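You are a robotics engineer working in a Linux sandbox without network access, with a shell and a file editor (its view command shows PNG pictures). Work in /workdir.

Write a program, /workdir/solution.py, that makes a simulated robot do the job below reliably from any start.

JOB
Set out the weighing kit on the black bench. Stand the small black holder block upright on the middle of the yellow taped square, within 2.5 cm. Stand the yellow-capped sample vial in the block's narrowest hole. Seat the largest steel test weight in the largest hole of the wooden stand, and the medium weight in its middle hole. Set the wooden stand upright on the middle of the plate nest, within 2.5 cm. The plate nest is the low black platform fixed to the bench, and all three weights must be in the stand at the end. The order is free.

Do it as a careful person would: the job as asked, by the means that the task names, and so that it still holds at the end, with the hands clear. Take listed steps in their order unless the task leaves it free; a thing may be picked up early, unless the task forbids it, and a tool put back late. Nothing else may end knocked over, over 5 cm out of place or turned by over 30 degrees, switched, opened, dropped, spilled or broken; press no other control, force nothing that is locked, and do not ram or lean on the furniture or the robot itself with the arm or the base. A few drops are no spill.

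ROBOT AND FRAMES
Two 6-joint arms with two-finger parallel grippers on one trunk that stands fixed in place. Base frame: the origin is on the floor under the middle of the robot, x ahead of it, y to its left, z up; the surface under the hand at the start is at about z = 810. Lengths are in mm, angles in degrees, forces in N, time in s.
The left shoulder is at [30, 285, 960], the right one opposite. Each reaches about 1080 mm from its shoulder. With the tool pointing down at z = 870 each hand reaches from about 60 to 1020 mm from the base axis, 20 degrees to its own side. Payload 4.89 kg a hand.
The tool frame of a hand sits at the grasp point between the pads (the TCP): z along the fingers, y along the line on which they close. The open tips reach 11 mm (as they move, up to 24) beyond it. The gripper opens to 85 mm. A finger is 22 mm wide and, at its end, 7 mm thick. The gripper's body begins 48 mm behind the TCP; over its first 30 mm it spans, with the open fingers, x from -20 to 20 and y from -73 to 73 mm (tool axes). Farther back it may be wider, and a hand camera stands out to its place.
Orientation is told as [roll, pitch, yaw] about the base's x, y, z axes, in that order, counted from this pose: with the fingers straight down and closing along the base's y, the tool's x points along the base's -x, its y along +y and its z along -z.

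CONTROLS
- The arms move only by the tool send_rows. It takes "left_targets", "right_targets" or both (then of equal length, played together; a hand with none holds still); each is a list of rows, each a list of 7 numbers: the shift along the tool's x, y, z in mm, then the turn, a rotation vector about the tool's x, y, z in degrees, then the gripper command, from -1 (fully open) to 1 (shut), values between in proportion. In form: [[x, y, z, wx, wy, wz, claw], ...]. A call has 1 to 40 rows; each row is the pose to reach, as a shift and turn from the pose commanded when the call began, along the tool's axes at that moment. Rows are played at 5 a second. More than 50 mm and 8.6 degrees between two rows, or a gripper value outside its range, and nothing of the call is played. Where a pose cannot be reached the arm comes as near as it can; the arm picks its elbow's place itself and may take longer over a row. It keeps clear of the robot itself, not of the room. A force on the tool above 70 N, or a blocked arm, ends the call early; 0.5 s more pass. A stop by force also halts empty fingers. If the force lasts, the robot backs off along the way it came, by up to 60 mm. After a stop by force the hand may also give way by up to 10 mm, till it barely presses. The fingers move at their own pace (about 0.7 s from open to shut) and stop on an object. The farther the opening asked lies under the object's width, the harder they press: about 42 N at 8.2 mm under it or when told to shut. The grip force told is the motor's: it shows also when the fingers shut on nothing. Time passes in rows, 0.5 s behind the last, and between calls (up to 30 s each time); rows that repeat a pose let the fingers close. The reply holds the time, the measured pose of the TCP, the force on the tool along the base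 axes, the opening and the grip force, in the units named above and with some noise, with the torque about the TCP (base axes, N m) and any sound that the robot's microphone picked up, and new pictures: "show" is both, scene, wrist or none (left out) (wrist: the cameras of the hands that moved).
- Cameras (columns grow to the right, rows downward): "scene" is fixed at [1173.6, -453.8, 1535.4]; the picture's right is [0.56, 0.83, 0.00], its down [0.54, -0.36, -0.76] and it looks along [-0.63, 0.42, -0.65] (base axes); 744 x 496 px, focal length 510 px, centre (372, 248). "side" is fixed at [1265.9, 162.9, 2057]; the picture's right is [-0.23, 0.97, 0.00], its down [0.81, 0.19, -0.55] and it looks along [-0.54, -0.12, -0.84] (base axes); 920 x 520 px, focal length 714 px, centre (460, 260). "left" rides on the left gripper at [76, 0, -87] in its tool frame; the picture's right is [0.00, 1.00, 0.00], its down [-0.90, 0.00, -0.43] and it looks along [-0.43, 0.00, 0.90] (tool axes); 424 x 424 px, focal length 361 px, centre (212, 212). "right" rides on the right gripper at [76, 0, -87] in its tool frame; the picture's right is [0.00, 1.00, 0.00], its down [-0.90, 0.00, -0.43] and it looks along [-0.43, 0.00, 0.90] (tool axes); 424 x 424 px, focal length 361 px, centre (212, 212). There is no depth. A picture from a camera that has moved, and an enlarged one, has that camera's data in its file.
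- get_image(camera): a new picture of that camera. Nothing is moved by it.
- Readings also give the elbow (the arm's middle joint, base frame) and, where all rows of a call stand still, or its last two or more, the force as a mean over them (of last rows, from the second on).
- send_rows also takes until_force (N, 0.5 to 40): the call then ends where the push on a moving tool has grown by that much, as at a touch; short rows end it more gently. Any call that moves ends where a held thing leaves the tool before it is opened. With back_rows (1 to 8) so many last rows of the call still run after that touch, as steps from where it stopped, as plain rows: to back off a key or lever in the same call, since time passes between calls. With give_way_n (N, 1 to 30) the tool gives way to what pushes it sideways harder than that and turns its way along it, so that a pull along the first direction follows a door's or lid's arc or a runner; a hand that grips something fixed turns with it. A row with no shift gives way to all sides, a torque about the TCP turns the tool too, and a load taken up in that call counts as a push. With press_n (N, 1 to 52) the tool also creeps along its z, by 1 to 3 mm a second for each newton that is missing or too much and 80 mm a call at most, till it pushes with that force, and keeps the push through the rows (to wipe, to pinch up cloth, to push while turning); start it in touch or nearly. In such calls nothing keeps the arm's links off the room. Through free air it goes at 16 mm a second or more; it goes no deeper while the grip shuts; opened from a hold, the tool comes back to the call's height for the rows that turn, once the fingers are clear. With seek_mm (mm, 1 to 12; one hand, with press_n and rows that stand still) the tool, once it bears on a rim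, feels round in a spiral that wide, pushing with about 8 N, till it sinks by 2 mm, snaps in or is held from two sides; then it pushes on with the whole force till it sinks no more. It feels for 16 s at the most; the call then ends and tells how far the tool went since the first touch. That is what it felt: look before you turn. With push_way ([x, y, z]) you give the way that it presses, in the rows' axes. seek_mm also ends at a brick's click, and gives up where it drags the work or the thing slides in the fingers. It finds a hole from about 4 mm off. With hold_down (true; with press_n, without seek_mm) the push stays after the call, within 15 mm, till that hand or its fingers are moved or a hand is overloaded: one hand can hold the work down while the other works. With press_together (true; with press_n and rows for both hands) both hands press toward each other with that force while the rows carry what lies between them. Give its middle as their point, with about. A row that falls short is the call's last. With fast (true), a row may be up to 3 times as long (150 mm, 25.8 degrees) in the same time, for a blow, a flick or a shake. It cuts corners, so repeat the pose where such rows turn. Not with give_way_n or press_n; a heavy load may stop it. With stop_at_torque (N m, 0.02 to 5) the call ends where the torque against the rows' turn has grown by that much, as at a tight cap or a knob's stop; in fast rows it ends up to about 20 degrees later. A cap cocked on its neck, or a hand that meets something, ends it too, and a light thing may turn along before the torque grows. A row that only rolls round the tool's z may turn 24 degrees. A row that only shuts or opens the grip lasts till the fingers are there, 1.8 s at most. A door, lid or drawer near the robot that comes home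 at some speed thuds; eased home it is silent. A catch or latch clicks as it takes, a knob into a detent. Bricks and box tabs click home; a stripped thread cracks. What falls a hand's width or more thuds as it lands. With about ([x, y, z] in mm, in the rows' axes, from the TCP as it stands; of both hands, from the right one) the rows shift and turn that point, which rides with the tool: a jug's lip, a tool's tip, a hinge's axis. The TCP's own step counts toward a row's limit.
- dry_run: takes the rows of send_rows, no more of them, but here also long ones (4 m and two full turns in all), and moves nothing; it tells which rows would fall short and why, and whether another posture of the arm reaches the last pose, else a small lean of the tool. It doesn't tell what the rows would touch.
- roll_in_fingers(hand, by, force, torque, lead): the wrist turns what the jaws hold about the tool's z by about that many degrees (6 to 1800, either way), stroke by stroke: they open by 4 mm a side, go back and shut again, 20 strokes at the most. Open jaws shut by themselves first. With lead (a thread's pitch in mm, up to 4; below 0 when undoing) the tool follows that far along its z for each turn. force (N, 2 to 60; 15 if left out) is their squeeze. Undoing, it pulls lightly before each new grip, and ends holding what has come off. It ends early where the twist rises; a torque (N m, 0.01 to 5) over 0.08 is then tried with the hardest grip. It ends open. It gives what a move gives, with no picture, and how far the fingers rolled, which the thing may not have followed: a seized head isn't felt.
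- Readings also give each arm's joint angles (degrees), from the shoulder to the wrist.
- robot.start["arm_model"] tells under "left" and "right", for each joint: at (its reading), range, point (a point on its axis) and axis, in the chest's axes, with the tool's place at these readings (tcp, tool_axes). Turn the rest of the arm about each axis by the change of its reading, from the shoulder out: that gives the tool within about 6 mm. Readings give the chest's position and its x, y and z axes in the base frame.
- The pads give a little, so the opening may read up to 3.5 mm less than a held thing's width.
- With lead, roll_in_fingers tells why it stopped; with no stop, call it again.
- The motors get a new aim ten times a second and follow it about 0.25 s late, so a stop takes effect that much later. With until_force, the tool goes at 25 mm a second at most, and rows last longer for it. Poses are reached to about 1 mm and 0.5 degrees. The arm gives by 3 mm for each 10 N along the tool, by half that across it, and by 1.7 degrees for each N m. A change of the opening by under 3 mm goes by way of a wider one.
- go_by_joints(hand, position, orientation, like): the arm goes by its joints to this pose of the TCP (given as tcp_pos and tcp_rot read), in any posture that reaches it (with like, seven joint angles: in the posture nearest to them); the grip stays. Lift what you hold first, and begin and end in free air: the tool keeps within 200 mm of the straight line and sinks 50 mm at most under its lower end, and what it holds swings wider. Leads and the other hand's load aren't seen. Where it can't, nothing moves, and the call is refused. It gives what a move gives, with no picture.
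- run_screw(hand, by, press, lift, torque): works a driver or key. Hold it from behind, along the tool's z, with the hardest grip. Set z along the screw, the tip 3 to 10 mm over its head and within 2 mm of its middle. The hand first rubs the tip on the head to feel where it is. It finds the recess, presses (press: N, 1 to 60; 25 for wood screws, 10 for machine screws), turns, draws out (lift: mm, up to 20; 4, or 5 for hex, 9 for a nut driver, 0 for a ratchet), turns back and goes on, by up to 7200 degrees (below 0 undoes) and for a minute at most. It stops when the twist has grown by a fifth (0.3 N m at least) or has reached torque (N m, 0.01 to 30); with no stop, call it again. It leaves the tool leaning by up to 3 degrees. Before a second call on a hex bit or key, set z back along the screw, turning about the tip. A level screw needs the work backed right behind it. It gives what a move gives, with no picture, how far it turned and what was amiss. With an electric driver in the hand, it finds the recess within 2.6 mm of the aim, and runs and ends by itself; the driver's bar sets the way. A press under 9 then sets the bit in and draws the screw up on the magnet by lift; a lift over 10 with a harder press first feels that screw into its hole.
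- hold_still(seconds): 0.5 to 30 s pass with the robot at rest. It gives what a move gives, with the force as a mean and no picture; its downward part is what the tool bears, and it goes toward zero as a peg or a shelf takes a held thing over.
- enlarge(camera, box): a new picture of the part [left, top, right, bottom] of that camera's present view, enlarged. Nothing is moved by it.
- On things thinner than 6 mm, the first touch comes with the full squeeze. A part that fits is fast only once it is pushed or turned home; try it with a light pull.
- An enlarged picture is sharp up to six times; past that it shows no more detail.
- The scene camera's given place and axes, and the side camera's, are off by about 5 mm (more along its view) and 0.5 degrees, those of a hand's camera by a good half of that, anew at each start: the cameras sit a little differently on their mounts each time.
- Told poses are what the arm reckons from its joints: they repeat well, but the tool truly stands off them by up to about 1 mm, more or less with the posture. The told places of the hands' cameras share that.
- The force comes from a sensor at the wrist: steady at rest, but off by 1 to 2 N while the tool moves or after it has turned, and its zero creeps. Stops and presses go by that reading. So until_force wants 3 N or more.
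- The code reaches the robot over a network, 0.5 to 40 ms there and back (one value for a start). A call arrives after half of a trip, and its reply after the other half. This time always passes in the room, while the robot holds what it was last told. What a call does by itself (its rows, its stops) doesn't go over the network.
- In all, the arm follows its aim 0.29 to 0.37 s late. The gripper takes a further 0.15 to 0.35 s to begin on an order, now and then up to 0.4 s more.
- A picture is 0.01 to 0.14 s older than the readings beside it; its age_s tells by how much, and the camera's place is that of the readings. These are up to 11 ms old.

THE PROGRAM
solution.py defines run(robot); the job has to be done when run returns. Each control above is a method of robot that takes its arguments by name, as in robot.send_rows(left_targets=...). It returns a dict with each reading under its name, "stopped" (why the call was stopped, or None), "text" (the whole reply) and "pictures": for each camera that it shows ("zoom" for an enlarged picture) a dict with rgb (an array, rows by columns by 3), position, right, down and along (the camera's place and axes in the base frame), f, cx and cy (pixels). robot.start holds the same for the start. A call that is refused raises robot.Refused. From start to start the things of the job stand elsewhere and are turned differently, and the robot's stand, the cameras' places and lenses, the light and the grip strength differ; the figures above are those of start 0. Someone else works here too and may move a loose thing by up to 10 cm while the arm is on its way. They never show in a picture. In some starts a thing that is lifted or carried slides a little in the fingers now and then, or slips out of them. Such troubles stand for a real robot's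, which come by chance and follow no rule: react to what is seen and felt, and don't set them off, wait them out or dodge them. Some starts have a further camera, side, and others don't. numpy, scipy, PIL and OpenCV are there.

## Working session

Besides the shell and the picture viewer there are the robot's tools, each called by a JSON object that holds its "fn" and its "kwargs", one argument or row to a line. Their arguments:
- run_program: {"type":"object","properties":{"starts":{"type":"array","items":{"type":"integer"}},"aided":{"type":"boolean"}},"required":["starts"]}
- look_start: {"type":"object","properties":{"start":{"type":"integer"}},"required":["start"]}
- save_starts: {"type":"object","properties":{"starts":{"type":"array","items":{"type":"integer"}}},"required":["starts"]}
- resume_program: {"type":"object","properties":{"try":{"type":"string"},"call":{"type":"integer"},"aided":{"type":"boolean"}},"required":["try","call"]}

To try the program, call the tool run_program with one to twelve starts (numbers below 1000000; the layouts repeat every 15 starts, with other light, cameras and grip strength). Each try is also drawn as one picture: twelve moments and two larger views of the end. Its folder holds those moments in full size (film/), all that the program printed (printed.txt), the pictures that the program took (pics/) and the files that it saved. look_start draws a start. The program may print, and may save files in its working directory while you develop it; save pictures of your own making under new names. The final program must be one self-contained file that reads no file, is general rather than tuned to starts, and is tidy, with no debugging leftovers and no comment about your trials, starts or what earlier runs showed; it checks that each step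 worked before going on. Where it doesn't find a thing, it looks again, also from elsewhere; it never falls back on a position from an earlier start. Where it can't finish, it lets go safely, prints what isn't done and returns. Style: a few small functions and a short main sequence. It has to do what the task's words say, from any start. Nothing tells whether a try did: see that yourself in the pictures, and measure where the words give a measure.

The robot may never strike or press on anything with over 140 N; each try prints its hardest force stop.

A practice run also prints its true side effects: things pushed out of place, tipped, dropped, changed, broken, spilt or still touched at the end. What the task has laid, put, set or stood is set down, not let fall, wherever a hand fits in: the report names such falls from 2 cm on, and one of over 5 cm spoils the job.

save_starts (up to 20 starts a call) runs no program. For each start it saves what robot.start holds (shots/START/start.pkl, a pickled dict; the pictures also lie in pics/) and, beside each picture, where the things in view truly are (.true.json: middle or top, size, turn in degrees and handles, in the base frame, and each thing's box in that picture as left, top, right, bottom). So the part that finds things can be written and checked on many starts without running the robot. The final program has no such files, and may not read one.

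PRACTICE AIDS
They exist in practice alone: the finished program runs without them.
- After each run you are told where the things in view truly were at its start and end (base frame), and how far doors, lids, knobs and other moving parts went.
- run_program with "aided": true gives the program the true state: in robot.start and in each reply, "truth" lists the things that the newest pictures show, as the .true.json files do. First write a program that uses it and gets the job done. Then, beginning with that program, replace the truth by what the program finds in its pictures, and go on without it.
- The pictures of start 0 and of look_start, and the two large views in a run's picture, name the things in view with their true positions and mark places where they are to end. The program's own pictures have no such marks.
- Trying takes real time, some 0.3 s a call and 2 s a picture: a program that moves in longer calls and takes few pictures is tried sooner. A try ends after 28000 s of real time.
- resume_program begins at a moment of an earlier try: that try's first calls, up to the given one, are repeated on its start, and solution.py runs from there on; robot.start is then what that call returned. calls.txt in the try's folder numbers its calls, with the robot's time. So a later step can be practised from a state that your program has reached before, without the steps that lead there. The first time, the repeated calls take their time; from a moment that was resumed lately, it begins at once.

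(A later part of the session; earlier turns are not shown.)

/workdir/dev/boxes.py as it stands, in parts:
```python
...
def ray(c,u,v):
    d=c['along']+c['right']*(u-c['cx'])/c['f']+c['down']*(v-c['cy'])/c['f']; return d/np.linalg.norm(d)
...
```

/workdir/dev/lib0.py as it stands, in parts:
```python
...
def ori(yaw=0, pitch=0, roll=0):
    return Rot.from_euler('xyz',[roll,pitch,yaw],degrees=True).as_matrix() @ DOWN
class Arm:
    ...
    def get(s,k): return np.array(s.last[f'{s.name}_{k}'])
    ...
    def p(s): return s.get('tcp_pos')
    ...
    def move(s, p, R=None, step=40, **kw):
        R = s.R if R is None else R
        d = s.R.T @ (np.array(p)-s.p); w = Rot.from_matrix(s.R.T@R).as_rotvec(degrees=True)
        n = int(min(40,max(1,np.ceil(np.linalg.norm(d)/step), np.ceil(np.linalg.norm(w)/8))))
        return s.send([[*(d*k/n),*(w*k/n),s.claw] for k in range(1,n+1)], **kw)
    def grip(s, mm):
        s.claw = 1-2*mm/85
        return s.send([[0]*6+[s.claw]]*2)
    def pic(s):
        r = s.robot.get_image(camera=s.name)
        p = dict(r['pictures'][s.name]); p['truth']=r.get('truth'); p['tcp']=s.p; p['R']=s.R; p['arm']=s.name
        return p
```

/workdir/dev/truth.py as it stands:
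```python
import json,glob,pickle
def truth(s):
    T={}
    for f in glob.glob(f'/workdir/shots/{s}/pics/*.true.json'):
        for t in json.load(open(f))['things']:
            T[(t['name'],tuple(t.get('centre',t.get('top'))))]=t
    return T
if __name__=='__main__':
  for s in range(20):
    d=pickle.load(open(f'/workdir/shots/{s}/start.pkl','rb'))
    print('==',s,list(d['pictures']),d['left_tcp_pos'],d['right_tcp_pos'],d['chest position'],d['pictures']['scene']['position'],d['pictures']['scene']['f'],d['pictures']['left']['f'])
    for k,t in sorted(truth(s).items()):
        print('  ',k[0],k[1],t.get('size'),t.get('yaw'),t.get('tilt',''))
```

View /workdir/runs/002_start0/film.png

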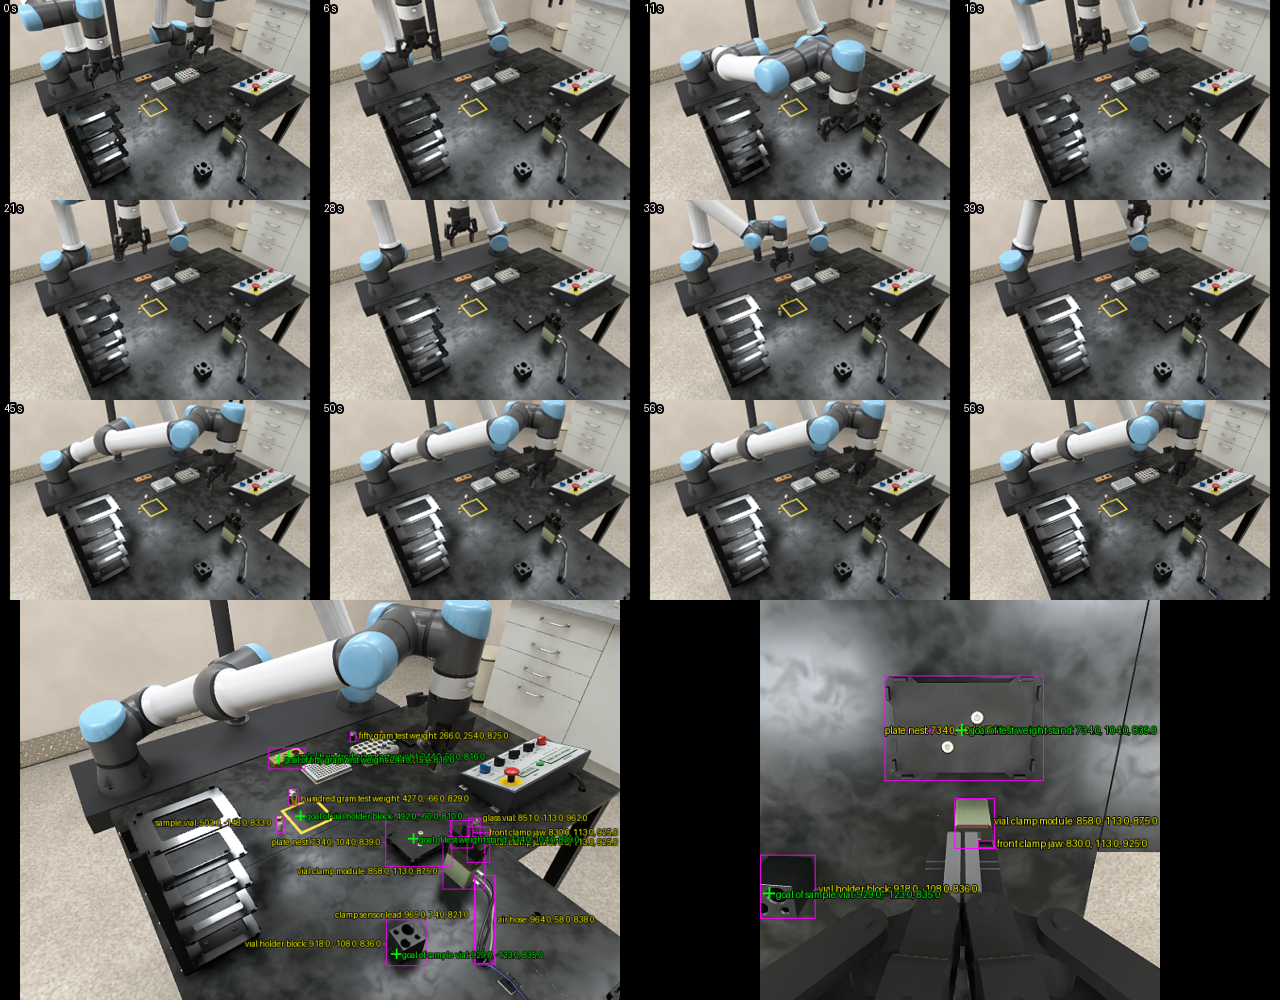

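```bash
cd /workdir; cat dev/lib0.py > solution.py; cat >> solution.py <<'E'
def proj(c,P):
    d=np.array(P,float)-c['position']; z=d@c['along']
    return np.stack([c['cx']+c['f']*(d@c['right'])/z,c['cy']+c['f']*(d@c['down'])/z],-1)
def zoom(robot,name,cam,P,half):
    u,v=proj(cam,P); r=robot.enlarge(camera=name,box=[int(u-half),int(v-half),int(u+half),int(v+half)])
    return r['pictures']['zoom']
def run(robot):
    L,R=Arm(robot,'left'),Arm(robot,'right')
    th={}
    for t in robot.start['truth']:
        c=t.get('centre',t.get('top'))
        if t['name']=='sample vial' and c[2]>834: continue
        th[t['name']]=np.array(c)
    pics={}
    sc=robot.start['pictures']['scene']
    L.move([450,L.p[1],1180]); R.move([450,R.p[1],1180])
    L.move([380,520,1200])
    for w in (85,55,35,20,0):
        R.move([560,0,900],ori(0)); R.grip(w)
        if w in (85,35):
            pics[f'g{w}']=zoom(robot,'scene',sc,[560,0,960],60)
        if w==35:
            R.move([560,0,900],ori(90)); pics['gs']=zoom(robot,'scene',sc,[560,-20,960],60); R.move([560,0,900],ori(0))
        R.move([560,0,845]); r=R.move([560,0,810],step=1,until_force=4); print(w,R.p,R.get('wrist_force'))
        if w==0: print(r['text'])
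    R.move([560,0,1000]);R.grip(85)
    for n in ['sample vial','hundred gram test weight']:
        c=th[n]
        R.move([c[0]-20,c[1],1000],ori(0))
        R.move([c[0]-20,c[1],900],ori(0,-35)); p=R.pic(); pics[n]=zoom(robot,'right',p,c,100)
        R.move([c[0]-20,c[1],1000],ori(0))
    for n in ['test weight stand','vial holder block','yellow taped square']:
        c=th[n]
        R.move([c[0]-(60 if 'block' in n else 0),c[1],1050],ori(0))
        R.move([c[0]+(0 if 'block' in n else 40),c[1],950],ori(0)); p=R.pic(); pics[n]=zoom(robot,'right',p,c,95 if 'block' not in n else 65)
        R.move([c[0]-(60 if 'block' in n else 0),c[1],1050],ori(0))
    R.move([450,-200,1180]);R.move([380,-520,1200])
    for n in ['fifty gram test weight']:
        c=th[n]
        L.move([c[0],c[1]-20,1000],ori(90))
        L.move([c[0],c[1]-20,890],ori(90,-35)); p=L.pic(); pics[n]=zoom(robot,'left',p,c,100)
        L.move([c[0],c[1]-20,1000],ori(90))
    L.move([735,203,1050],ori(0)); pics['nest']=L.pic()
    L.move([700,100,1200],ori(-10,-20)); pics['far']=L.pic()
    for t in pics['far']['truth']: print(t)
    pickle.dump(pics,open('pics.pkl','wb'))
E
```

```text
(no output)
```

{"fn": "run_program", "kwargs": {
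  "starts": [2],
  "aided": true
}}

```text
start 2: the program ran to its end; ended at 95 s after 66 calls; force stops 0; side effects: none; picture: runs/003_start2/film.png
truly, at the start (base frame, mm): vial holder block middle [819.0, 8.0, 836.0], turned -56.0 degrees; yellow taped square top [492.0, 40.0, 810.0], turned -90.0 degrees; sample vial middle [284.0, -244.0, 833.0], turned 163.0 degrees; holder block narrow hole top [823.0, 26.0, 835.0], turned -56.0 degrees; hundred gram test weight middle [429.0, -1.0, 829.0], turned 160.0 degrees; 100 gram hole of the stand top [253.0, 97.0, 816.0], turned -90.0 degrees; fifty gram test weight middle [262.0, 246.0, 825.0], turned 141.0 degrees; 50 gram hole of the stand top [253.0, 62.0, 816.0], turned -90.0 degrees; test weight stand middle [253.0, 65.0, 818.0], turned -90.0 degrees; plate nest top [735.0, 203.0, 839.0], turned -90.0 degrees; emergency stop middle [731.0, 515.0, 899.0], slid to 0.0 (shut 0.0, open 6.0); clamp valve middle [655.0, 518.0, 862.0], turned to 0.0 degrees (shut 0.0, open 90.0); air pump switch middle [655.0, 578.0, 862.0], turned to 0.0 degrees (shut 0.0, open 90.0); sample vial middle [480.0, 410.0, 836.0], turned -102.0 degrees; sample vial middle [480.0, 370.0, 836.0], turned -71.0 degrees; front clamp jaw middle [830.0, 213.0, 925.0], slid to -1.1 (shut -1.0, open 3.0)
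truly, at the end (base frame, mm): vial holder block middle [819.0, 8.0, 836.0], turned -56.0 degrees; yellow taped square top [492.0, 40.0, 810.0], turned -90.0 degrees; sample vial middle [284.0, -244.0, 833.0], turned 163.0 degrees; holder block narrow hole top [823.0, 26.0, 835.0], turned -56.0 degrees; hundred gram test weight middle [429.0, -1.0, 829.0], turned 160.0 degrees; 100 gram hole of the stand top [253.0, 97.0, 816.0], turned -90.0 degrees; fifty gram test weight middle [233.0, 309.0, 825.0], turned 140.0 degrees; 50 gram hole of the stand top [253.0, 62.0, 816.0], turned -90.0 degrees; test weight stand middle [253.0, 65.0, 818.0], turned -90.0 degrees; plate nest top [735.0, 203.0, 839.0], turned -90.0 degrees; glass vial middle [851.0, 213.0, 962.0], turned -60.0 degrees; front clamp jaw middle [830.0, 213.0, 925.0], slid to -1.1 (shut -1.0, open 3.0); rear clamp jaw middle [873.0, 213.0, 925.0], slid to -1.1 (shut -1.0, open 3.0); vial clamp module middle [858.0, 213.0, 875.0], turned -90.0 degrees
truly, parts that move: emergency stop slides from 0 (shut) to 6 (open) mm: 0 at the start, 0 to 0 on the way, 0 at the end; clamp valve turns from 0 (shut) to 90 (open) degrees: 0 at the start, 0 to 0 on the way, 0 at the end; air pump switch turns from 0 (shut) to 90 (open) degrees: 0 at the start, 0 to 0 on the way, 0 at the end; front clamp jaw slides from -1 (shut) to 3 (open) mm: -1.1 at the start, -1.1 to -1.1 on the way, -1.1 at the end; rear clamp jaw slides from -1 (shut) to 3 (open) mm: -1.1 at the start, -1.1 to -1.1 on the way, -1.1 at the end
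es: [-40.8, -24.0, 0.0, 100.1, 76.0, 90.0, -40.9]
left_elbow: [-65.9, 302.0, 1348.0]
right_tcp_pos: [559.9, 0.0, 834.0]
right_tcp_rot: [0.0, 0.0, 0.0]
right_wrist_force: [0.3, -0.2, 0.5]
right_ft_torque: [-0.02, 0.08, -0.02]
right_opening: 0.0
right_grasp_force: 29.0
right_joint angles: [28.2, 32.8, 0.0, 95.2, 128.0, 90.0, 28.2]
right_elbow: [259.9, -305.1, 1317.0]
right joints allow a turn about the tool's z of: [140.0, -200.0]
chest position: [-0.0, -0.0, 960.0]
chest axes: [[1.0, 0.0, 0.0], [0.0, 1.0, 0.0], [0.0, 0.0, 1.0]]
stopped in row 15 (right hand): the force on the tool changed by as much as was asked; the commanded pose now lies on the row's line, as far along as the tool got
{'name': 'vial holder block', 'centre': [819.0, 8.0, 836.0], 'size': [46.0, 51.0, 53.0], 'yaw': -56.0, 'tilt': 0, 'foot_top_z': [810.0, 863.0]}
{'name': 'yellow taped square', 'top': [492.0, 40.0, 810.0], 'size': [90.0, 90.0], 'yaw': -90.0}
{'name': 'sample vial', 'centre': [284.0, -244.0, 833.0], 'size': [15.0, 15.0, 46.0], 'yaw': 163.0, 'tilt': 0, 'foot_top_z': [810.0, 856.0]}
{'name': 'holder block narrow hole', 'top': [823.0, 26.0, 835.0], 'size': [16.0, 16.0], 'yaw': -56.0}
{'name': 'hundred gram test weight', 'centre': [429.0, -1.0, 829.0], 'size': [22.0, 22.0, 39.0], 'yaw': 160.0, 'tilt': 0, 'foot_top_z': [810.0, 849.0]}
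{'name': '100 gram hole of the stand', 'top': [253.0, 97.0, 816.0], 'size': [24.0, 24.0], 'yaw': -90.0}
{'name': 'fifty gram test weight', 'centre': [233.0, 309.0, 825.0], 'size': [18.0, 18.0, 30.0], 'yaw': 140.0, 'tilt': 0, 'foot_top_z': [810.0, 840.0]}
{'name': '50 gram hole of the stand', 'top': [253.0, 62.0, 816.0], 'size': [20.0, 20.0], 'yaw': -90.0}
{'name': 'test weight stand', 'centre': [253.0, 65.0, 818.0], 'size': [104.0, 42.0, 16.0], 'yaw': -90.0, 'tilt': 0, 'foot_top_z': [810.0, 826.0]}
{'name': 'plate nest', 'top': [735.0, 203.0, 839.0], 'size': [129.0, 87.0], 'yaw': -90.0}
{'name': 'glass vial', 'centre': [851.0, 213.0, 962.0], 'size': [15.0, 15.0, 45.0], 'yaw': -60.0, 'tilt': 0, 'foot_top_z': [940.0, 985.0]}
{'name': 'front clamp jaw', 'centre': [830.0, 213.0, 925.0], 'moves': 'slides', 'axis': [-1.0, 0.0, 0.0], 'now': -1.1, 'shut_open': [-1.0, 3.0]}
{'name': 'rear clamp jaw', 'centre': [873.0, 213.0, 925.0], 'moves': 'slides', 'axis': [1.0, 0.0, 0.0], 'now': -1.1, 'shut_open': [-1.0, 3.0]}
{'name': 'vial clamp module', 'centre': [858.0, 213.0, 875.0], 'size': [36.0, 80.0, 130.0], 'yaw': -90.0, 'tilt': 0, 'foot_top_z': [810.0, 939.0]}
```

```bash
cd /workdir; grep -v stopped runs/003_start2/printed.txt | head -5; python3 -c "
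import pickle,numpy as np,cv2
from PIL import Image
P=pickle.load(open('runs/003_start2/pics.pkl','rb'))
print({k:(p['rgb'].shape,p['f']) for k,p in P.items()})
I=[cv2.resize(P[k]['rgb'],(500,500),interpolation=cv2.INTER_AREA) for k in ['g85','g35','gs','sample vial','hundred gram test weight','far','test weight stand','vial holder block','yellow taped square']]
Image.fromarray(np.vstack([np.hstack(I[i:i+3]) for i in (0,3,6)])).save('dev/a.png')
"
```

```text
85 [ 5.599e+02 -1.000e-01  8.209e+02] [-0.9 -0.1  0. ]
55 [ 5.605e+02 -1.000e-01  8.300e+02] [0.4 0.6 0.5]
35 [ 5.605e+02 -2.000e-01  8.331e+02] [ 0.  -0.6  0.5]
20 [ 5.602e+02 -1.000e-01  8.343e+02] [-0.6  0.4  1. ]
0 [559.9   0.  834. ] [ 0.3 -0.2  0.5]
{'g85': ((496, 744, 3), 2204.6), 'g35': ((496, 744, 3), 2204.6), 'gs': ((496, 744, 3), 2204.6), 'sample vial': ((424, 424, 3), 764.9), 'hundred gram test weight': ((424, 424, 3), 764.9), 'test weight stand': ((424, 424, 3), 805.2), 'vial holder block': ((424, 424, 3), 1176.8), 'yellow taped square': ((424, 424, 3), 805.2), 'fifty gram test weight': ((424, 424, 3), 764.9), 'nest': ((424, 424, 3), 360.8), 'far': ((424, 424, 3), 360.8)}
```

View /workdir/dev/a.png

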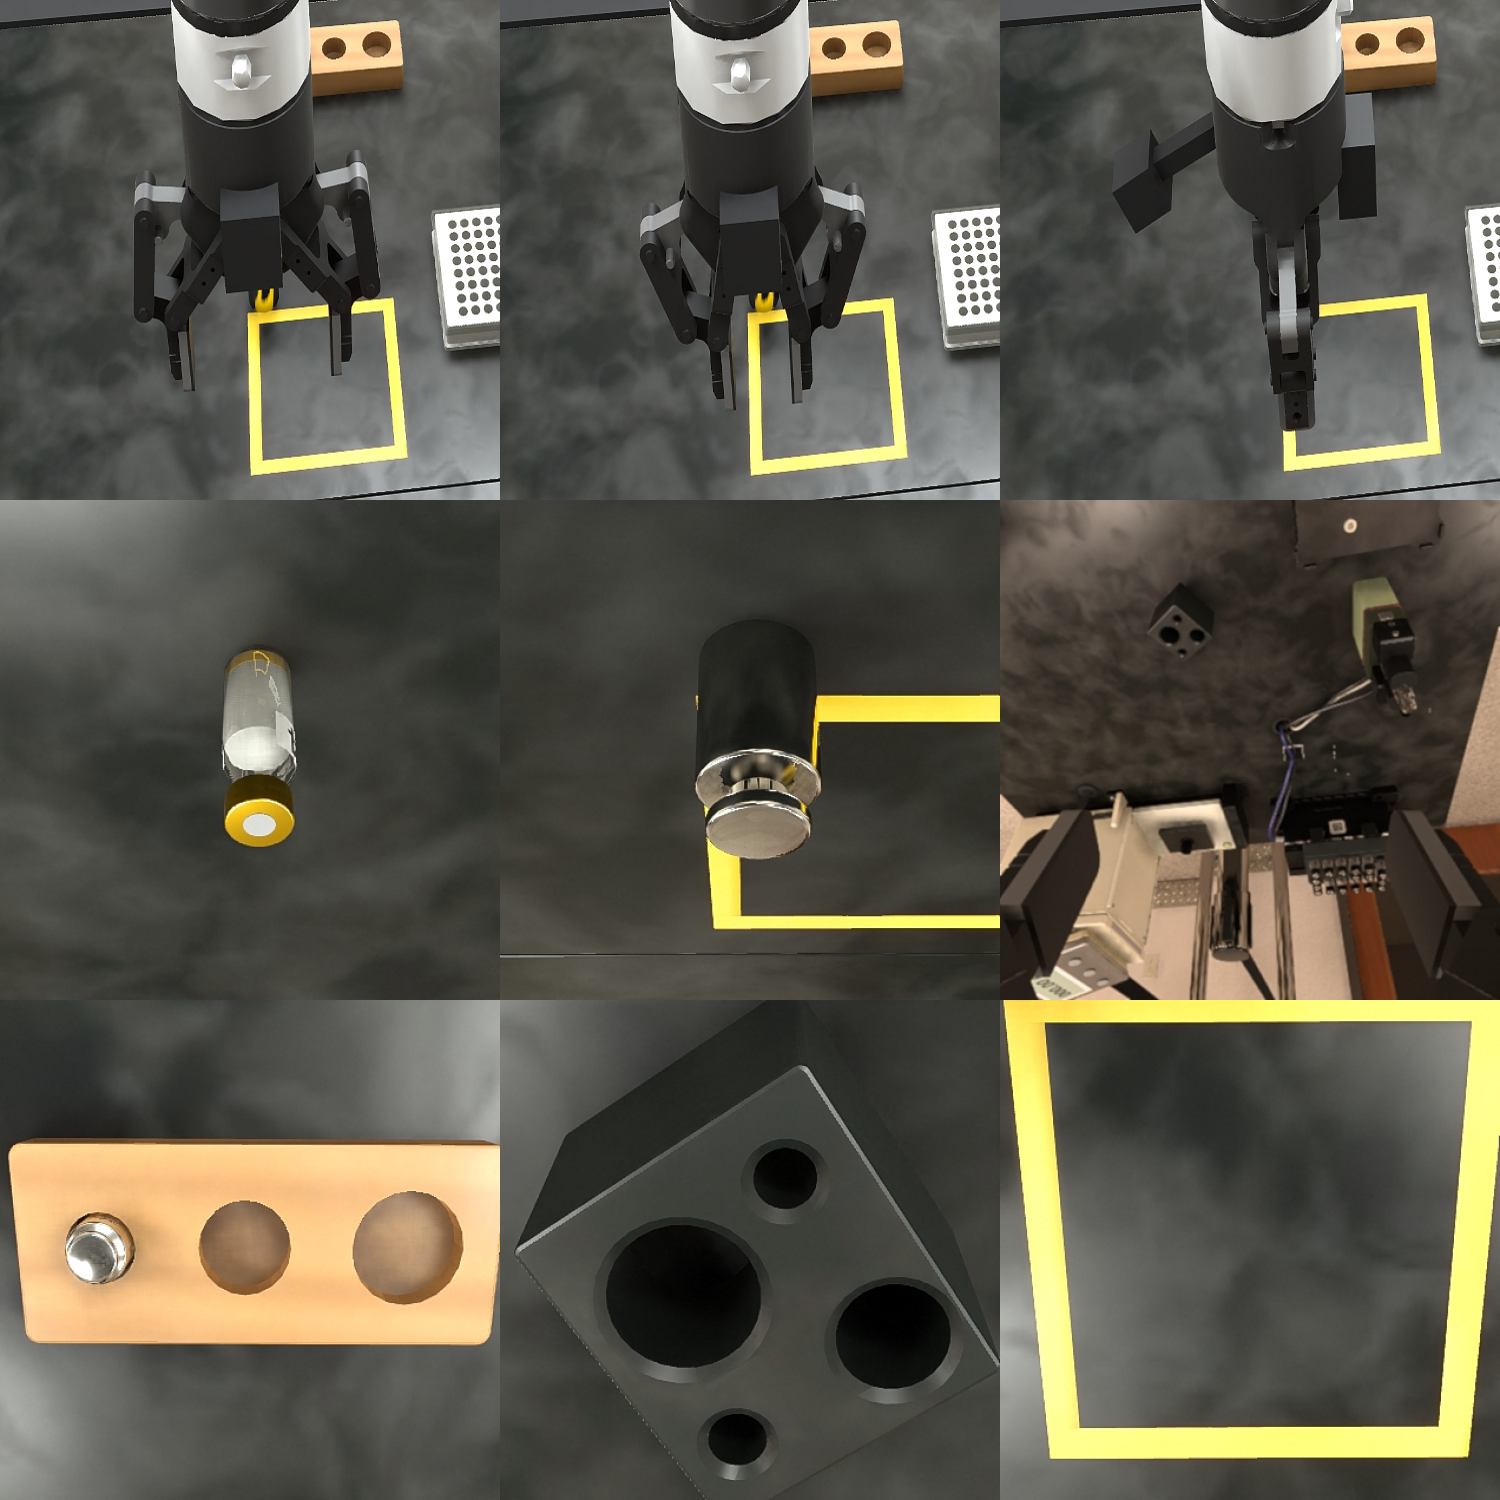

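```bash
cd /workdir/dev; cat > meas.py <<'E'
import pickle,numpy as np,cv2
from boxes import proj,ray
from PIL import Image
P=pickle.load(open('../runs/003_start2/pics.pkl','rb'))
def ortho(c,ctr,yaw,half,s):
    g=np.arange(-half,half,1/s); X,Y=np.meshgrid(g,g); a=np.radians(yaw)
    W=np.stack([ctr[0]+X*np.cos(a)-Y*np.sin(a),ctr[1]+X*np.sin(a)+Y*np.cos(a),0*X+ctr[2]],-1)
    return cv2.remap(c['rgb'],(proj(c,W)-.5).astype('f4'),None,cv2.INTER_LINEAR)
def blobs(m,half,s,amin=10):
    for c in cv2.findContours(m.astype('u1'),cv2.RETR_LIST,cv2.CHAIN_APPROX_NONE)[0]:
        if cv2.contourArea(c)>amin*s*s:
            (x,y),(w,h),a=cv2.minAreaRect(c); print('  ',np.round([x/s-half,y/s-half,w/s,h/s,a],2))
o=ortho(P['vial holder block'],(819,8,863),-56,35,8); print('block'); blobs(o.mean(2)<35,35,8); outs=[o]
o=ortho(P['test weight stand'],(253,65,826),-90,56,5); print('stand'); blobs(o[...,0]>225,56,5); outs.append(o)
o=ortho(P['yellow taped square'],(492,40,810),0,56,5); print('tape'); blobs(o[...,0]>200,56,5)
o=ortho(P['nest'],(735,203,839),0,80,3.5); print('nest'); blobs(o[...,0]>170,80,3.5); outs.append(o)
def over(k,ctr,prof):
    c=P[k]; im=cv2.resize(c['rgb'],None,fx=2.5,fy=2.5,interpolation=cv2.INTER_CUBIC); a=np.linspace(0,6.283,40)
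    for h,r in prof:
        for u,v in proj(c,np.stack([ctr[0]+r*np.cos(a),ctr[1]+r*np.sin(a),0*a+810+h],-1))*2.5: cv2.circle(im,(int(u),int(v)),1,(255,0,0),-1)
    return im[230:790,270:830]
def at(k,u,v,z):
    c=P[k];d=ray(c,u*424/500,v*424/500); return c['position']+d*(z-c['position'][2])/d[2]
v=at('sample vial',259.5,324,856); w=at('hundred gram test weight',258.5,329,848.6); print(v,w)
outs+= [over('sample vial',v,[(0,7.5),(31,7.5),(38.5,6.7),(46,6.7),(46,3.2)]),over('hundred gram test weight',w,[(0,11),(28.5,11),(34,9),(38,9)])]
outs.append(outs[-1]*0)
Image.fromarray(np.vstack([np.hstack(outs[:3]),np.hstack(outs[3:])])).save('a.png')
for u,v_ in [(110,290),(245,290),(275,290),(395,285),(0,305),(285,225)]: print(at('far',u,v_,810)-[492,40,0])
E
python3 meas.py
```

```text
block
   [16.62 22.75 24.25 36.5  90.  ]
   [11.73 13.93  8.2   8.2  53.13]
   [-27.06  20.56  15.88  28.62   0.  ]
   [-14.87  12.47  15.67  15.6   57.99]
   [ 5.62 -8.19 20.77 20.77 45.  ]
   [-15.   -14.62   8.25   8.25  90.  ]
   [ 25.5  -23.    24.    18.75  90.  ]
   [ -8.62 -33.44   3.12  12.25  90.  ]
   [-27.62 -31.88   6.25  14.75  90.  ]
stand
   [37.69  1.68  3.65  8.05 38.99]
   [31.26 -1.48 22.84 17.42 19.13]
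   [ 1.4  -2.   20.36 20.36 45.  ]
   [-33.95  -1.95  24.18  24.32  45.  ]
   [ -1.6  -2.  104.4  42.    0. ]
tape
   [-2.2  1.4 91.2 91.2  0. ]
   [-1.000e-01  1.300e+00  1.030e+02  1.074e+02  0.000e+00]
nest
   [-13.29  11.14  10.86  11.14  90.  ]
   [ 13.86 -16.    11.11  11.11  45.  ]
[ 281.66727284 -242.6986363   856.        ] [4.24502570e+02 2.33502129e-01 8.48600000e+02]
[ 609.93376162 -243.34288954  810.        ]
[649.00847734 -23.42073569 810.        ]
[657.70240803  25.51085416 810.        ]
[679.20942635 220.58049981 810.        ]
[ 615.41812174 -446.14651053  810.        ]
[515.97444096  58.48806269 810.        ]
```

View /workdir/dev/a.png

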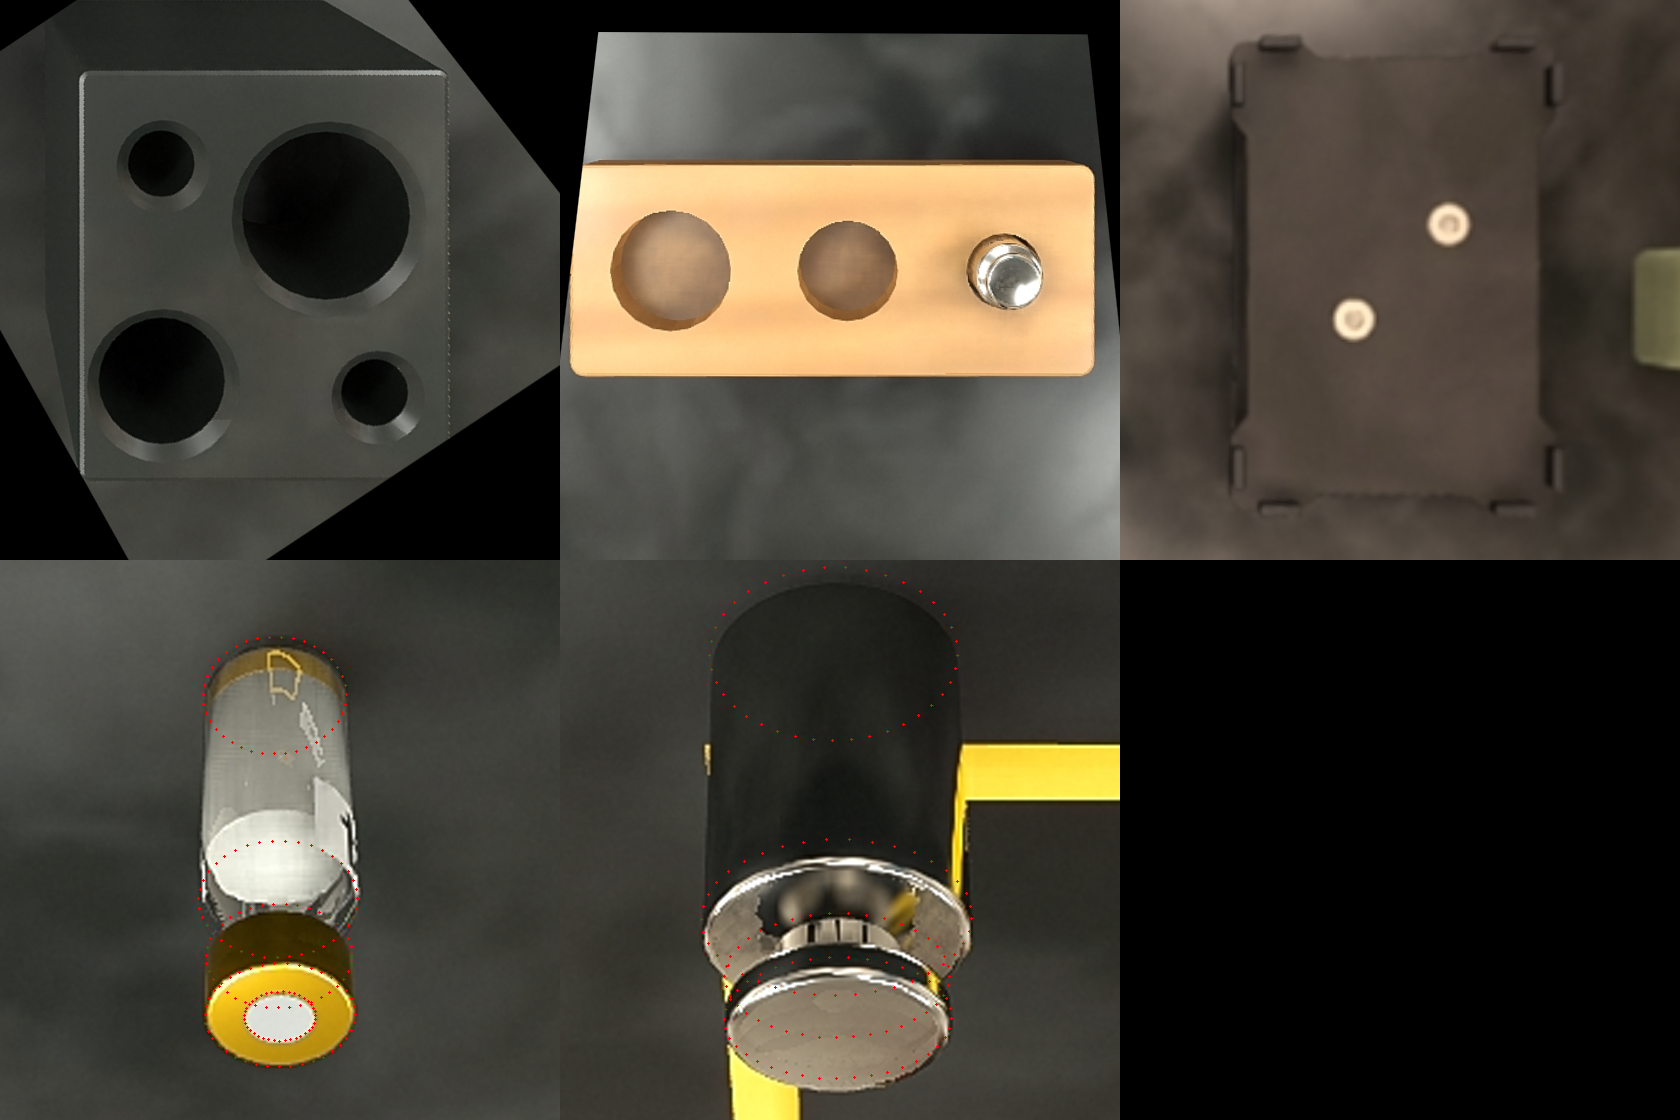

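```bash
cd /workdir; cat > dev/core1.py <<'E'
import itertools, pickle
import numpy as np
import cv2
from scipy.spatial.transform import Rotation

BENCH = 810.0
OPEN = 85.0
UP = np.array([0.0, 0.0, 1.0])
FINGERS_DOWN = np.diag([-1.0, 1.0, -1.0])
FIXTURES = [(217, -335, 52, 90, 350), (366, 173, 45, 22, 180), (243, 163, 48, 69, 38),
            (470, 120, 65, 75, 50), (250, 620, 125, 230, 115), (850, 0, 200, 500, 60),
            (900, 0, 200, 500, 500), (810, -400, 200, 200, 400)]

class Trouble(Exception):
    pass

def turn(yaw, tilt=0.0):
    return Rotation.from_euler("yz", np.stack(np.broadcast_arrays(tilt, yaw), -1), degrees=True).as_matrix()

def tool_axes(pose):
    return turn(pose[..., 3], pose[..., 4]) @ FINGERS_DOWN

def tip_reach(opening):
    return np.interp(opening, [0, 20, 35, 55, 70, 85], [24.3, 24.5, 23.4, 20.3, 16.5, 11.2])

def raised(pose, mm):
    return pose + [0, 0, mm, 0, 0]

def backed(pose, mm):
    return pose - np.r_[mm * tool_axes(pose)[:, 2], 0, 0]

def steps(poses, mm=30.0, degrees=7.0):
    path = []
    for a, b in zip(poses, poses[1:]):
        n = max(np.linalg.norm((b - a)[:3]) / mm, np.linalg.norm((b - a)[3:]) / degrees)
        path.extend(np.linspace(a, b, int(np.ceil(n)) + 1)[1:])
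    return np.array(path or poses[-1:])

def hand_balls(opening):
    half, tip = opening / 2, tip_reach(opening)
    balls = [(x, s * (half + 4), tip - back, 5) for s in (-1, 1) for x in (-7, 7) for back in (4, 14)]
    for s in (-1, 1):
        balls += [(0, s * (half + 7), tip - 28, 13), (0, s * (half + 17), tip - 48, 17), (0, s * 55, -68, 21)]
    return np.array(balls + [(0, 0, -85, 40), (0, 0, -120, 45), (-45, 0, -85, 28), (80, 0, -98, 27)])

def arm_balls(side, poses):
    s = 1 if side == "right" else -1
    base, axes = np.array([60.0, -420.0 * s, 960.0]), tool_axes(poses)
    along = axes[:, :, 2]
    wrist = poses[:, :3] - 242 * along - base
    heading = np.arctan2(wrist[:, 1], wrist[:, 0]) - s * np.arcsin(134 / np.hypot(*wrist.T[:2]).clip(134))
    ahead = np.stack([np.cos(heading), np.sin(heading), 0 * heading], -1)
    inward = s * np.cross(UP, ahead)
    link = s * np.cross(along, inward)
    link /= np.linalg.norm(link, axis=1, keepdims=True)
    knuckle = wrist - 100 * link
    out, up = (knuckle * ahead).sum(1), knuckle[:, 2]
    span = np.hypot(out, up)
    rise = np.arctan2(up, out) + np.arccos(((425**2 + span**2 - 392**2) / (850 * span)).clip(-1, 1))
    elbow = 425 * (np.cos(rise)[:, None] * ahead + np.sin(rise)[:, None] * UP)
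    fits = (span < 808) & (span > 150) & (out > 0) & ((axes[:, :, 0] * link).sum(1) < np.cos(np.radians(9)))
    links = [(0 * inward, 160 * inward, 68, 3), (138 * inward, elbow + 138 * inward, 58, 8),
             (elbow, elbow + 140 * inward, 63, 3), (elbow + 7 * inward, knuckle - 127 * inward, 50, 11),
             (knuckle - 147 * inward, knuckle, 50, 5), (knuckle, wrist + 10 * link, 50, 3),
             (wrist - 20 * along, wrist + 90 * along, 48, 4)]
    balls = [np.c_[base + a + t * (b - a), np.full(len(a), r)] for a, b, r, n in links for t in np.linspace(0, 1, n)]
    return np.stack(balls, 1), fits

def box_gap(balls, boxes):
    boxes = np.array(boxes, float)
    dx, dy, up = (balls[..., None, i] - boxes[:, k] for i, k in enumerate((0, 1, 4)))
    c, s = np.cos(np.radians(boxes[:, 5])), np.sin(np.radians(boxes[:, 5]))
    out = np.stack([abs(c * dx + s * dy) - boxes[:, 2], abs(c * dy - s * dx) - boxes[:, 3], up])
    return (np.linalg.norm(out.clip(0), axis=0) - balls[..., 3:]).min((-1, -2))

def ball_gap(a, b):
    a, b = a[:, :, None], b[:, None]
    return (np.linalg.norm(a[..., :3] - b[..., :3], axis=-1) - a[..., 3] - b[..., 3]).min((1, 2))

class Arm:
    def __init__(self, robot, side):
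        self.robot, self.side, self.reply = robot, side, robot.start
        self.other, self.asked, self.load = None, OPEN, np.zeros((0, 4))
        self.rest = np.array([380, 520 if side == "left" else -520, 1200, 0, 0.0])

    def read(self, name):
        return np.array(self.reply[f"{self.side}_{name}"])

    @property
    def pose(self):
        return np.r_[self.read("tcp_pos"), self.read("tcp_rot")[[2, 1]]]

    def room(self, poses, boxes, opening=None):
        arm, fits = arm_balls(self.side, poses)
        local = np.vstack([hand_balls(self.read("opening") if opening is None else opening), self.load])
        hand = np.repeat(local[None], len(poses), 0)
        hand[..., :3] = poses[:, None, :3] + np.einsum("pij,bj->pbi", tool_axes(poses), local[:, :3])
        balls = np.hstack([arm[:, 3:], hand])
        gaps = [box_gap(balls, boxes), ball_gap(balls, arm_balls(self.other.side, self.other.pose[None])[0]),
                ball_gap(hand, arm[:, :22])]
        return np.where(fits, np.min(gaps, 0), -999)

    def play(self, path, **options):
        axes = Rotation.from_euler("xyz", self.read("tcp_rot"), degrees=True).as_matrix() @ FINGERS_DOWN
        shifts = (path[:, :3] - self.read("tcp_pos")) @ axes
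        turns = Rotation.from_matrix(axes.T @ tool_axes(path)).as_rotvec(degrees=True)
        rows = np.c_[shifts, turns, np.full(len(path), 1 - 2 * self.asked / OPEN)]
        self.reply = self.robot.send_rows(**{f"{self.side}_targets": rows.tolist()}, **options)
        if self.reply['stopped']: print('   stop:', self.reply['time_s'], self.reply['stopped'][:110])
        return not self.reply["stopped"]

    def follow(self, path, **options):
        return all(self.play(path[i:i + 40], **options) for i in range(0, len(path), 40))

    def line(self, goal, mm=20.0, **options):
        start = self.pose
        start[3] += 360 * np.round((goal[3] - start[3]) / 360)
        return self.follow(np.vstack([steps([start, goal], mm), goal]), **options)

    def grip(self, opening):
        self.asked = opening
        self.reply = self.robot.send_rows(**{f"{self.side}_targets": [[0] * 6 + [1 - 2 * opening / OPEN]] * 2})

    def route(self, goal, boxes):
        start, ways = self.pose, []
        need = min(4, *self.room(np.array([start, goal]), boxes) - 1)
        for wrap in (-360, 0, 360):
            end = goal + [0, 0, 0, wrap, 0]
            if abs(end[3] - start[3]) > 350:
                continue
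            ways.append([start, end])
            for z in max(start[2], end[2]) + np.array([0, 15, 30, 50, 90, 180]):
                a, b = raised(start, z - start[2]), raised(end, z - end[2])
                ways += [[start, a, b, end], [start, a, end], [start, b, end]]
                for x, dy, share in itertools.product((330, 450, 570), (-200, -100, 0, 100, 200), (0, 0.5, 1)):
                    via = np.r_[x, (a[1] + b[1]) / 2 + dy, z, a[3:] + share * (b - a)[3:]]
                    ways += [[start, via, end], [start, a, via, b, end]]
        for way in sorted(ways, key=lambda w: np.linalg.norm(np.diff(w, axis=0) * [1, 1, 1, 2, 2], axis=1).sum()):
            if self.room(steps(way, 12), boxes).min() > max(need, -900):
                return way
        raise Trouble("no clear way for the arm")

    def travel(self, goal, boxes):
        way = self.route(goal, boxes)
        if not self.follow(np.vstack([steps(way), way[-1]])) or np.linalg.norm((self.pose - goal)[:3]) > 6:
            raise Trouble(f"the {self.side} arm did not arrive: {self.reply['stopped']} {self.pose} {goal}")
E
cat dev/core1.py > solution.py; cat >> solution.py <<'E'
np.set_printoptions(precision=1,suppress=True,linewidth=160)
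NAMES={'big':'hundred gram test weight','med':'fifty gram test weight','stand':'test weight stand','block':'vial holder block','vial':'sample vial','square':'yellow taped square','nest':'plate nest','small':'twenty gram test weight','plate':'microplate','rack':'vial rack'}
class Job:
    def __init__(s,robot):
        s.robot=robot; s.arms=[Arm(robot,'left'),Arm(robot,'right')]; s.arms[0].other,s.arms[1].other=s.arms[::-1]
        s.T={}; s.pics=[]; s.rackv=[]; s.absorb(robot.start)
        s.sq=s.pos('square')
    def absorb(s,r):
        for t in r.get('truth') or []:
            for k,n in NAMES.items():
                if t['name']==n:
                    if k=='vial' and t['foot_top_z']==[813,859] and t['yaw'] in (-71,-102,-104): continue
                    s.T[k]=t
    def pos(s,k):
        t=s.T[k]; return np.array(t['top']) if 'top' in t else np.array([*t['centre'][:2],t['foot_top_z'][0]])
    def boxes(s,*skip):
        B=[(s.sq[0]+x,s.sq[1]+y,a,b,BENCH+h,0) for x,y,a,b,h in FIXTURES]+[(0,0,3000,3000,BENCH,0),(0,0,45,45,2500,0)]
        for k,t in s.T.items():
            if k not in skip and 'centre' in t: B.append((*t['centre'][:2],t['size'][0]/2+2,t['size'][1]/2+2,861 if k=='rack' else t['foot_top_z'][1]+3,t['yaw']))
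        if 'plate' not in s.T: B.append((430,s.sq[1]+140,130,80,829,0))
        if 'rack' not in s.T: B.append((440,s.sq[1]+310,110,80,861,0))
        return B
    def snap(s,arm,tag):
        r=s.robot.get_image(camera=arm.side); s.absorb(r)
        p=dict(r['pictures'][arm.side]); p.update(tag=tag,truth=r['truth'],T=dict(s.T),tcp=arm.read('tcp_pos'),rot=arm.read('tcp_rot'),arm=arm.side,opening=float(arm.read('opening')))
        s.pics.append(p)
    def go(s,arm,pose,*skip):
        if np.linalg.norm(arm.other.pose-arm.other.rest)>20: arm.other.travel(arm.other.rest,s.boxes())
        arm.travel(pose,s.boxes(*skip))
    def view(s,pt,dist,tag):
        C=[]
        for arm in s.arms:
            P=np.array([[0,0,0,y,t] for y in range(-180,180,15) for t in (15,0,-15,30,45)],float)
            P[:,:3]=pt-tool_axes(P)@(np.array([76,0,-87])+dist*np.array([-.35,0,.937]))
            ok=arm.room(P,s.boxes())>15
            C+=[(abs(p[4]-15)*12+np.linalg.norm((p-arm.pose)[:3])/3+abs(p[3]-arm.pose[3]),i,arm.side,arm,p) for i,p in enumerate(P[ok])]
        if not C: print('no view',pt); return
        *_,arm,p=min(C); s.go(arm,p); s.snap(arm,tag)
    def state(s,arm,k,w):
        s.absorb(arm.reply); t=s.T[k]
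        print(' ',k,w,'t',arm.reply['time_s'],'rel',(np.array(t['centre'])-arm.pose[:3])@tool_axes(arm.pose),'tilt',t['tilt'],'foot',t['foot_top_z'][0],'open',arm.read('opening'),arm.read('grasp_force'),'F',arm.read('wrist_force'))
    def transfer(s,k,dest,dyaws,off,tip,width,yaws,tilts,depth,skip):
        def options(arms):
            C=[]; B=s.boxes(k,*skip)
            for arm in arms:
              for tilt in tilts:
                for y in yaws:
                    t=s.T[k]; c=s.pos(k)+turn(t['yaw'])@off
                    g=backed(np.r_[c+tip*UP,(t['yaw']+y+180)%360-180,tilt],tip_reach(width)-(8 if k=='block' else 0))
                    r=arm.room(np.array([g,backed(g,60),raised(g,25)]),s.boxes(k,*(skip if k=='stand' else ())),width+22).min()
                    if r<0: continue
                    for dy in dyaws:
                        d=np.r_[dest()+turn(dy-t['yaw'])@(g[:3]-s.pos(k)),(dy+y+180)%360-180,tilt] if k in('stand','block') else np.r_[dest()+turn(dy-g[3])@(g[:3]-s.pos(k)),dy,tilt]
                        r2=arm.room(np.array([d,raised(d,45),backed(d,60)]),B,width+22).min()
                        if r2>0: C.append((abs(tilt)*3+(tilt<0)*30+abs(g[3])*.2+abs(d[3]-g[3])*.2-2*min(r,20)-2*min(r2,20)+np.linalg.norm(g[:2]-arm.rest[:2])*.03,len(C),arm,g,d))
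            if not C: raise Trouble('no grasp '+k)
            return min(C)[2:]
        arm,g,d=options(s.arms); print(k,arm.side,g,d)
        for _ in range(3):
            p0=s.pos(k); s.go(arm,backed(g,60)); s.snap(arm,'hover '+k)
            if np.linalg.norm(p0-s.pos(k))<3: break
            print('  moved by',s.pos(k)-p0); arm,g,d=options(s.arms)
        arm.grip(min(85,width+22)); arm.line(g,5,until_force=8); arm.grip(0); s.state(arm,k,'gripped'); s.snap(arm,'gripped '+k)
        arm.line(raised(g,25),8); s.state(arm,k,'lifted')
        try: s.go(arm,raised(d,depth+12),k,*(skip if k=='stand' else ()))
        finally: s.snap(arm,'carried '+k); s.state(arm,k,'carried')
        if arm.read('opening')<5: raise Trouble('lost')
        arm.line(raised(d,depth+4),5); arm.line(raised(d,-3),1.5,until_force=4); s.state(arm,k,'down'); print('   left',arm.pose[2]-d[2])
        if depth and arm.pose[2]-d[2]>4:
            arm.play(np.array([arm.pose]*3),press_n=8,seek_mm=4); print(arm.reply['text'].split('chest axes')[1][60:]); s.state(arm,k,'sought'); print('   left',arm.pose[2]-d[2])
        arm.grip(min(85,width+14)); arm.line(backed(arm.pose,60),10); arm.grip(85); s.snap(arm,'placed '+k); print('  end',s.pos(k)-dest(),s.T[k]['tilt'])
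def run(robot):
    J=Job(robot)
    try:
        for a in J.arms: a.line(np.r_[430,a.pose[1],a.pose[2]+20,0,0],35); a.line(np.r_[400,a.pose[1],1200,0,0],35); a.line(a.rest,35)
        for dx,dy in [(-170,220),(-170,-220),(60,-180),(300,0),(480,-80)]: J.view(J.sq+[dx,dy,0],420,'survey')
        for a in J.arms[::-1]:
            for y,t,b in [(0,0,150),(80,15,130),(-80,0,200)]:
                p=backed(np.r_[J.sq,y+(20 if a.side=='right' else -20),t],b)
                if a.room(p[None],J.boxes())[0]>5: J.go(a,p); J.snap(a,'calib')
        hole=lambda k,o: (lambda: J.pos(k)+turn(J.T[k]['yaw'])@np.array(o))
        Y=range(0,360,15); Z=np.zeros(3)
        for args in [('big',hole('stand',(-32.3,0,6)),(90,-90),Z,13,22,Y,(0,),10,('stand','med','small')),
                     ('med',hole('stand',(3,0,6)),(90,-90),Z,12,18,Y,(0,),10,('stand','big','small')),
                     ('stand',lambda:J.pos('nest'),(90,-90),np.array([-10,0,0]),3,42,(0,180),(0,),0,('big','med','small')),
                     ('block',lambda:J.sq,range(0,360,15),Z,30,51,(0,90,180,270),(0,15,25,35,45,55,65,-15,-25,-35,-45),0,()),
                     ('vial',hole('block',(-12.5,13.9,25)),range(-180,180,15),Z,29.5,15,Y,(0,10,-10,20,-20,30,-30),28,('block',))]:
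            try:
                if args[0]=='stand': FIXTURES[2]=(243,163,48,69,29)
                J.transfer(*args)
            except Trouble as e:
                print('TROUBLE',args[0],e)
                for a in J.arms:
                    if np.linalg.norm(a.pose-a.rest)>20:
                        print(a.reply['text'].split('chest axes')[1][60:])
                        a.grip(85); a.line(backed(a.pose,80)); J.snap(a,'lost '+args[0]); print(J.T[args[0]])
    finally:
        pickle.dump(J.pics,open('pics.pkl','wb'))
        print(' '*3000)
E
```

```text
(no output)
```

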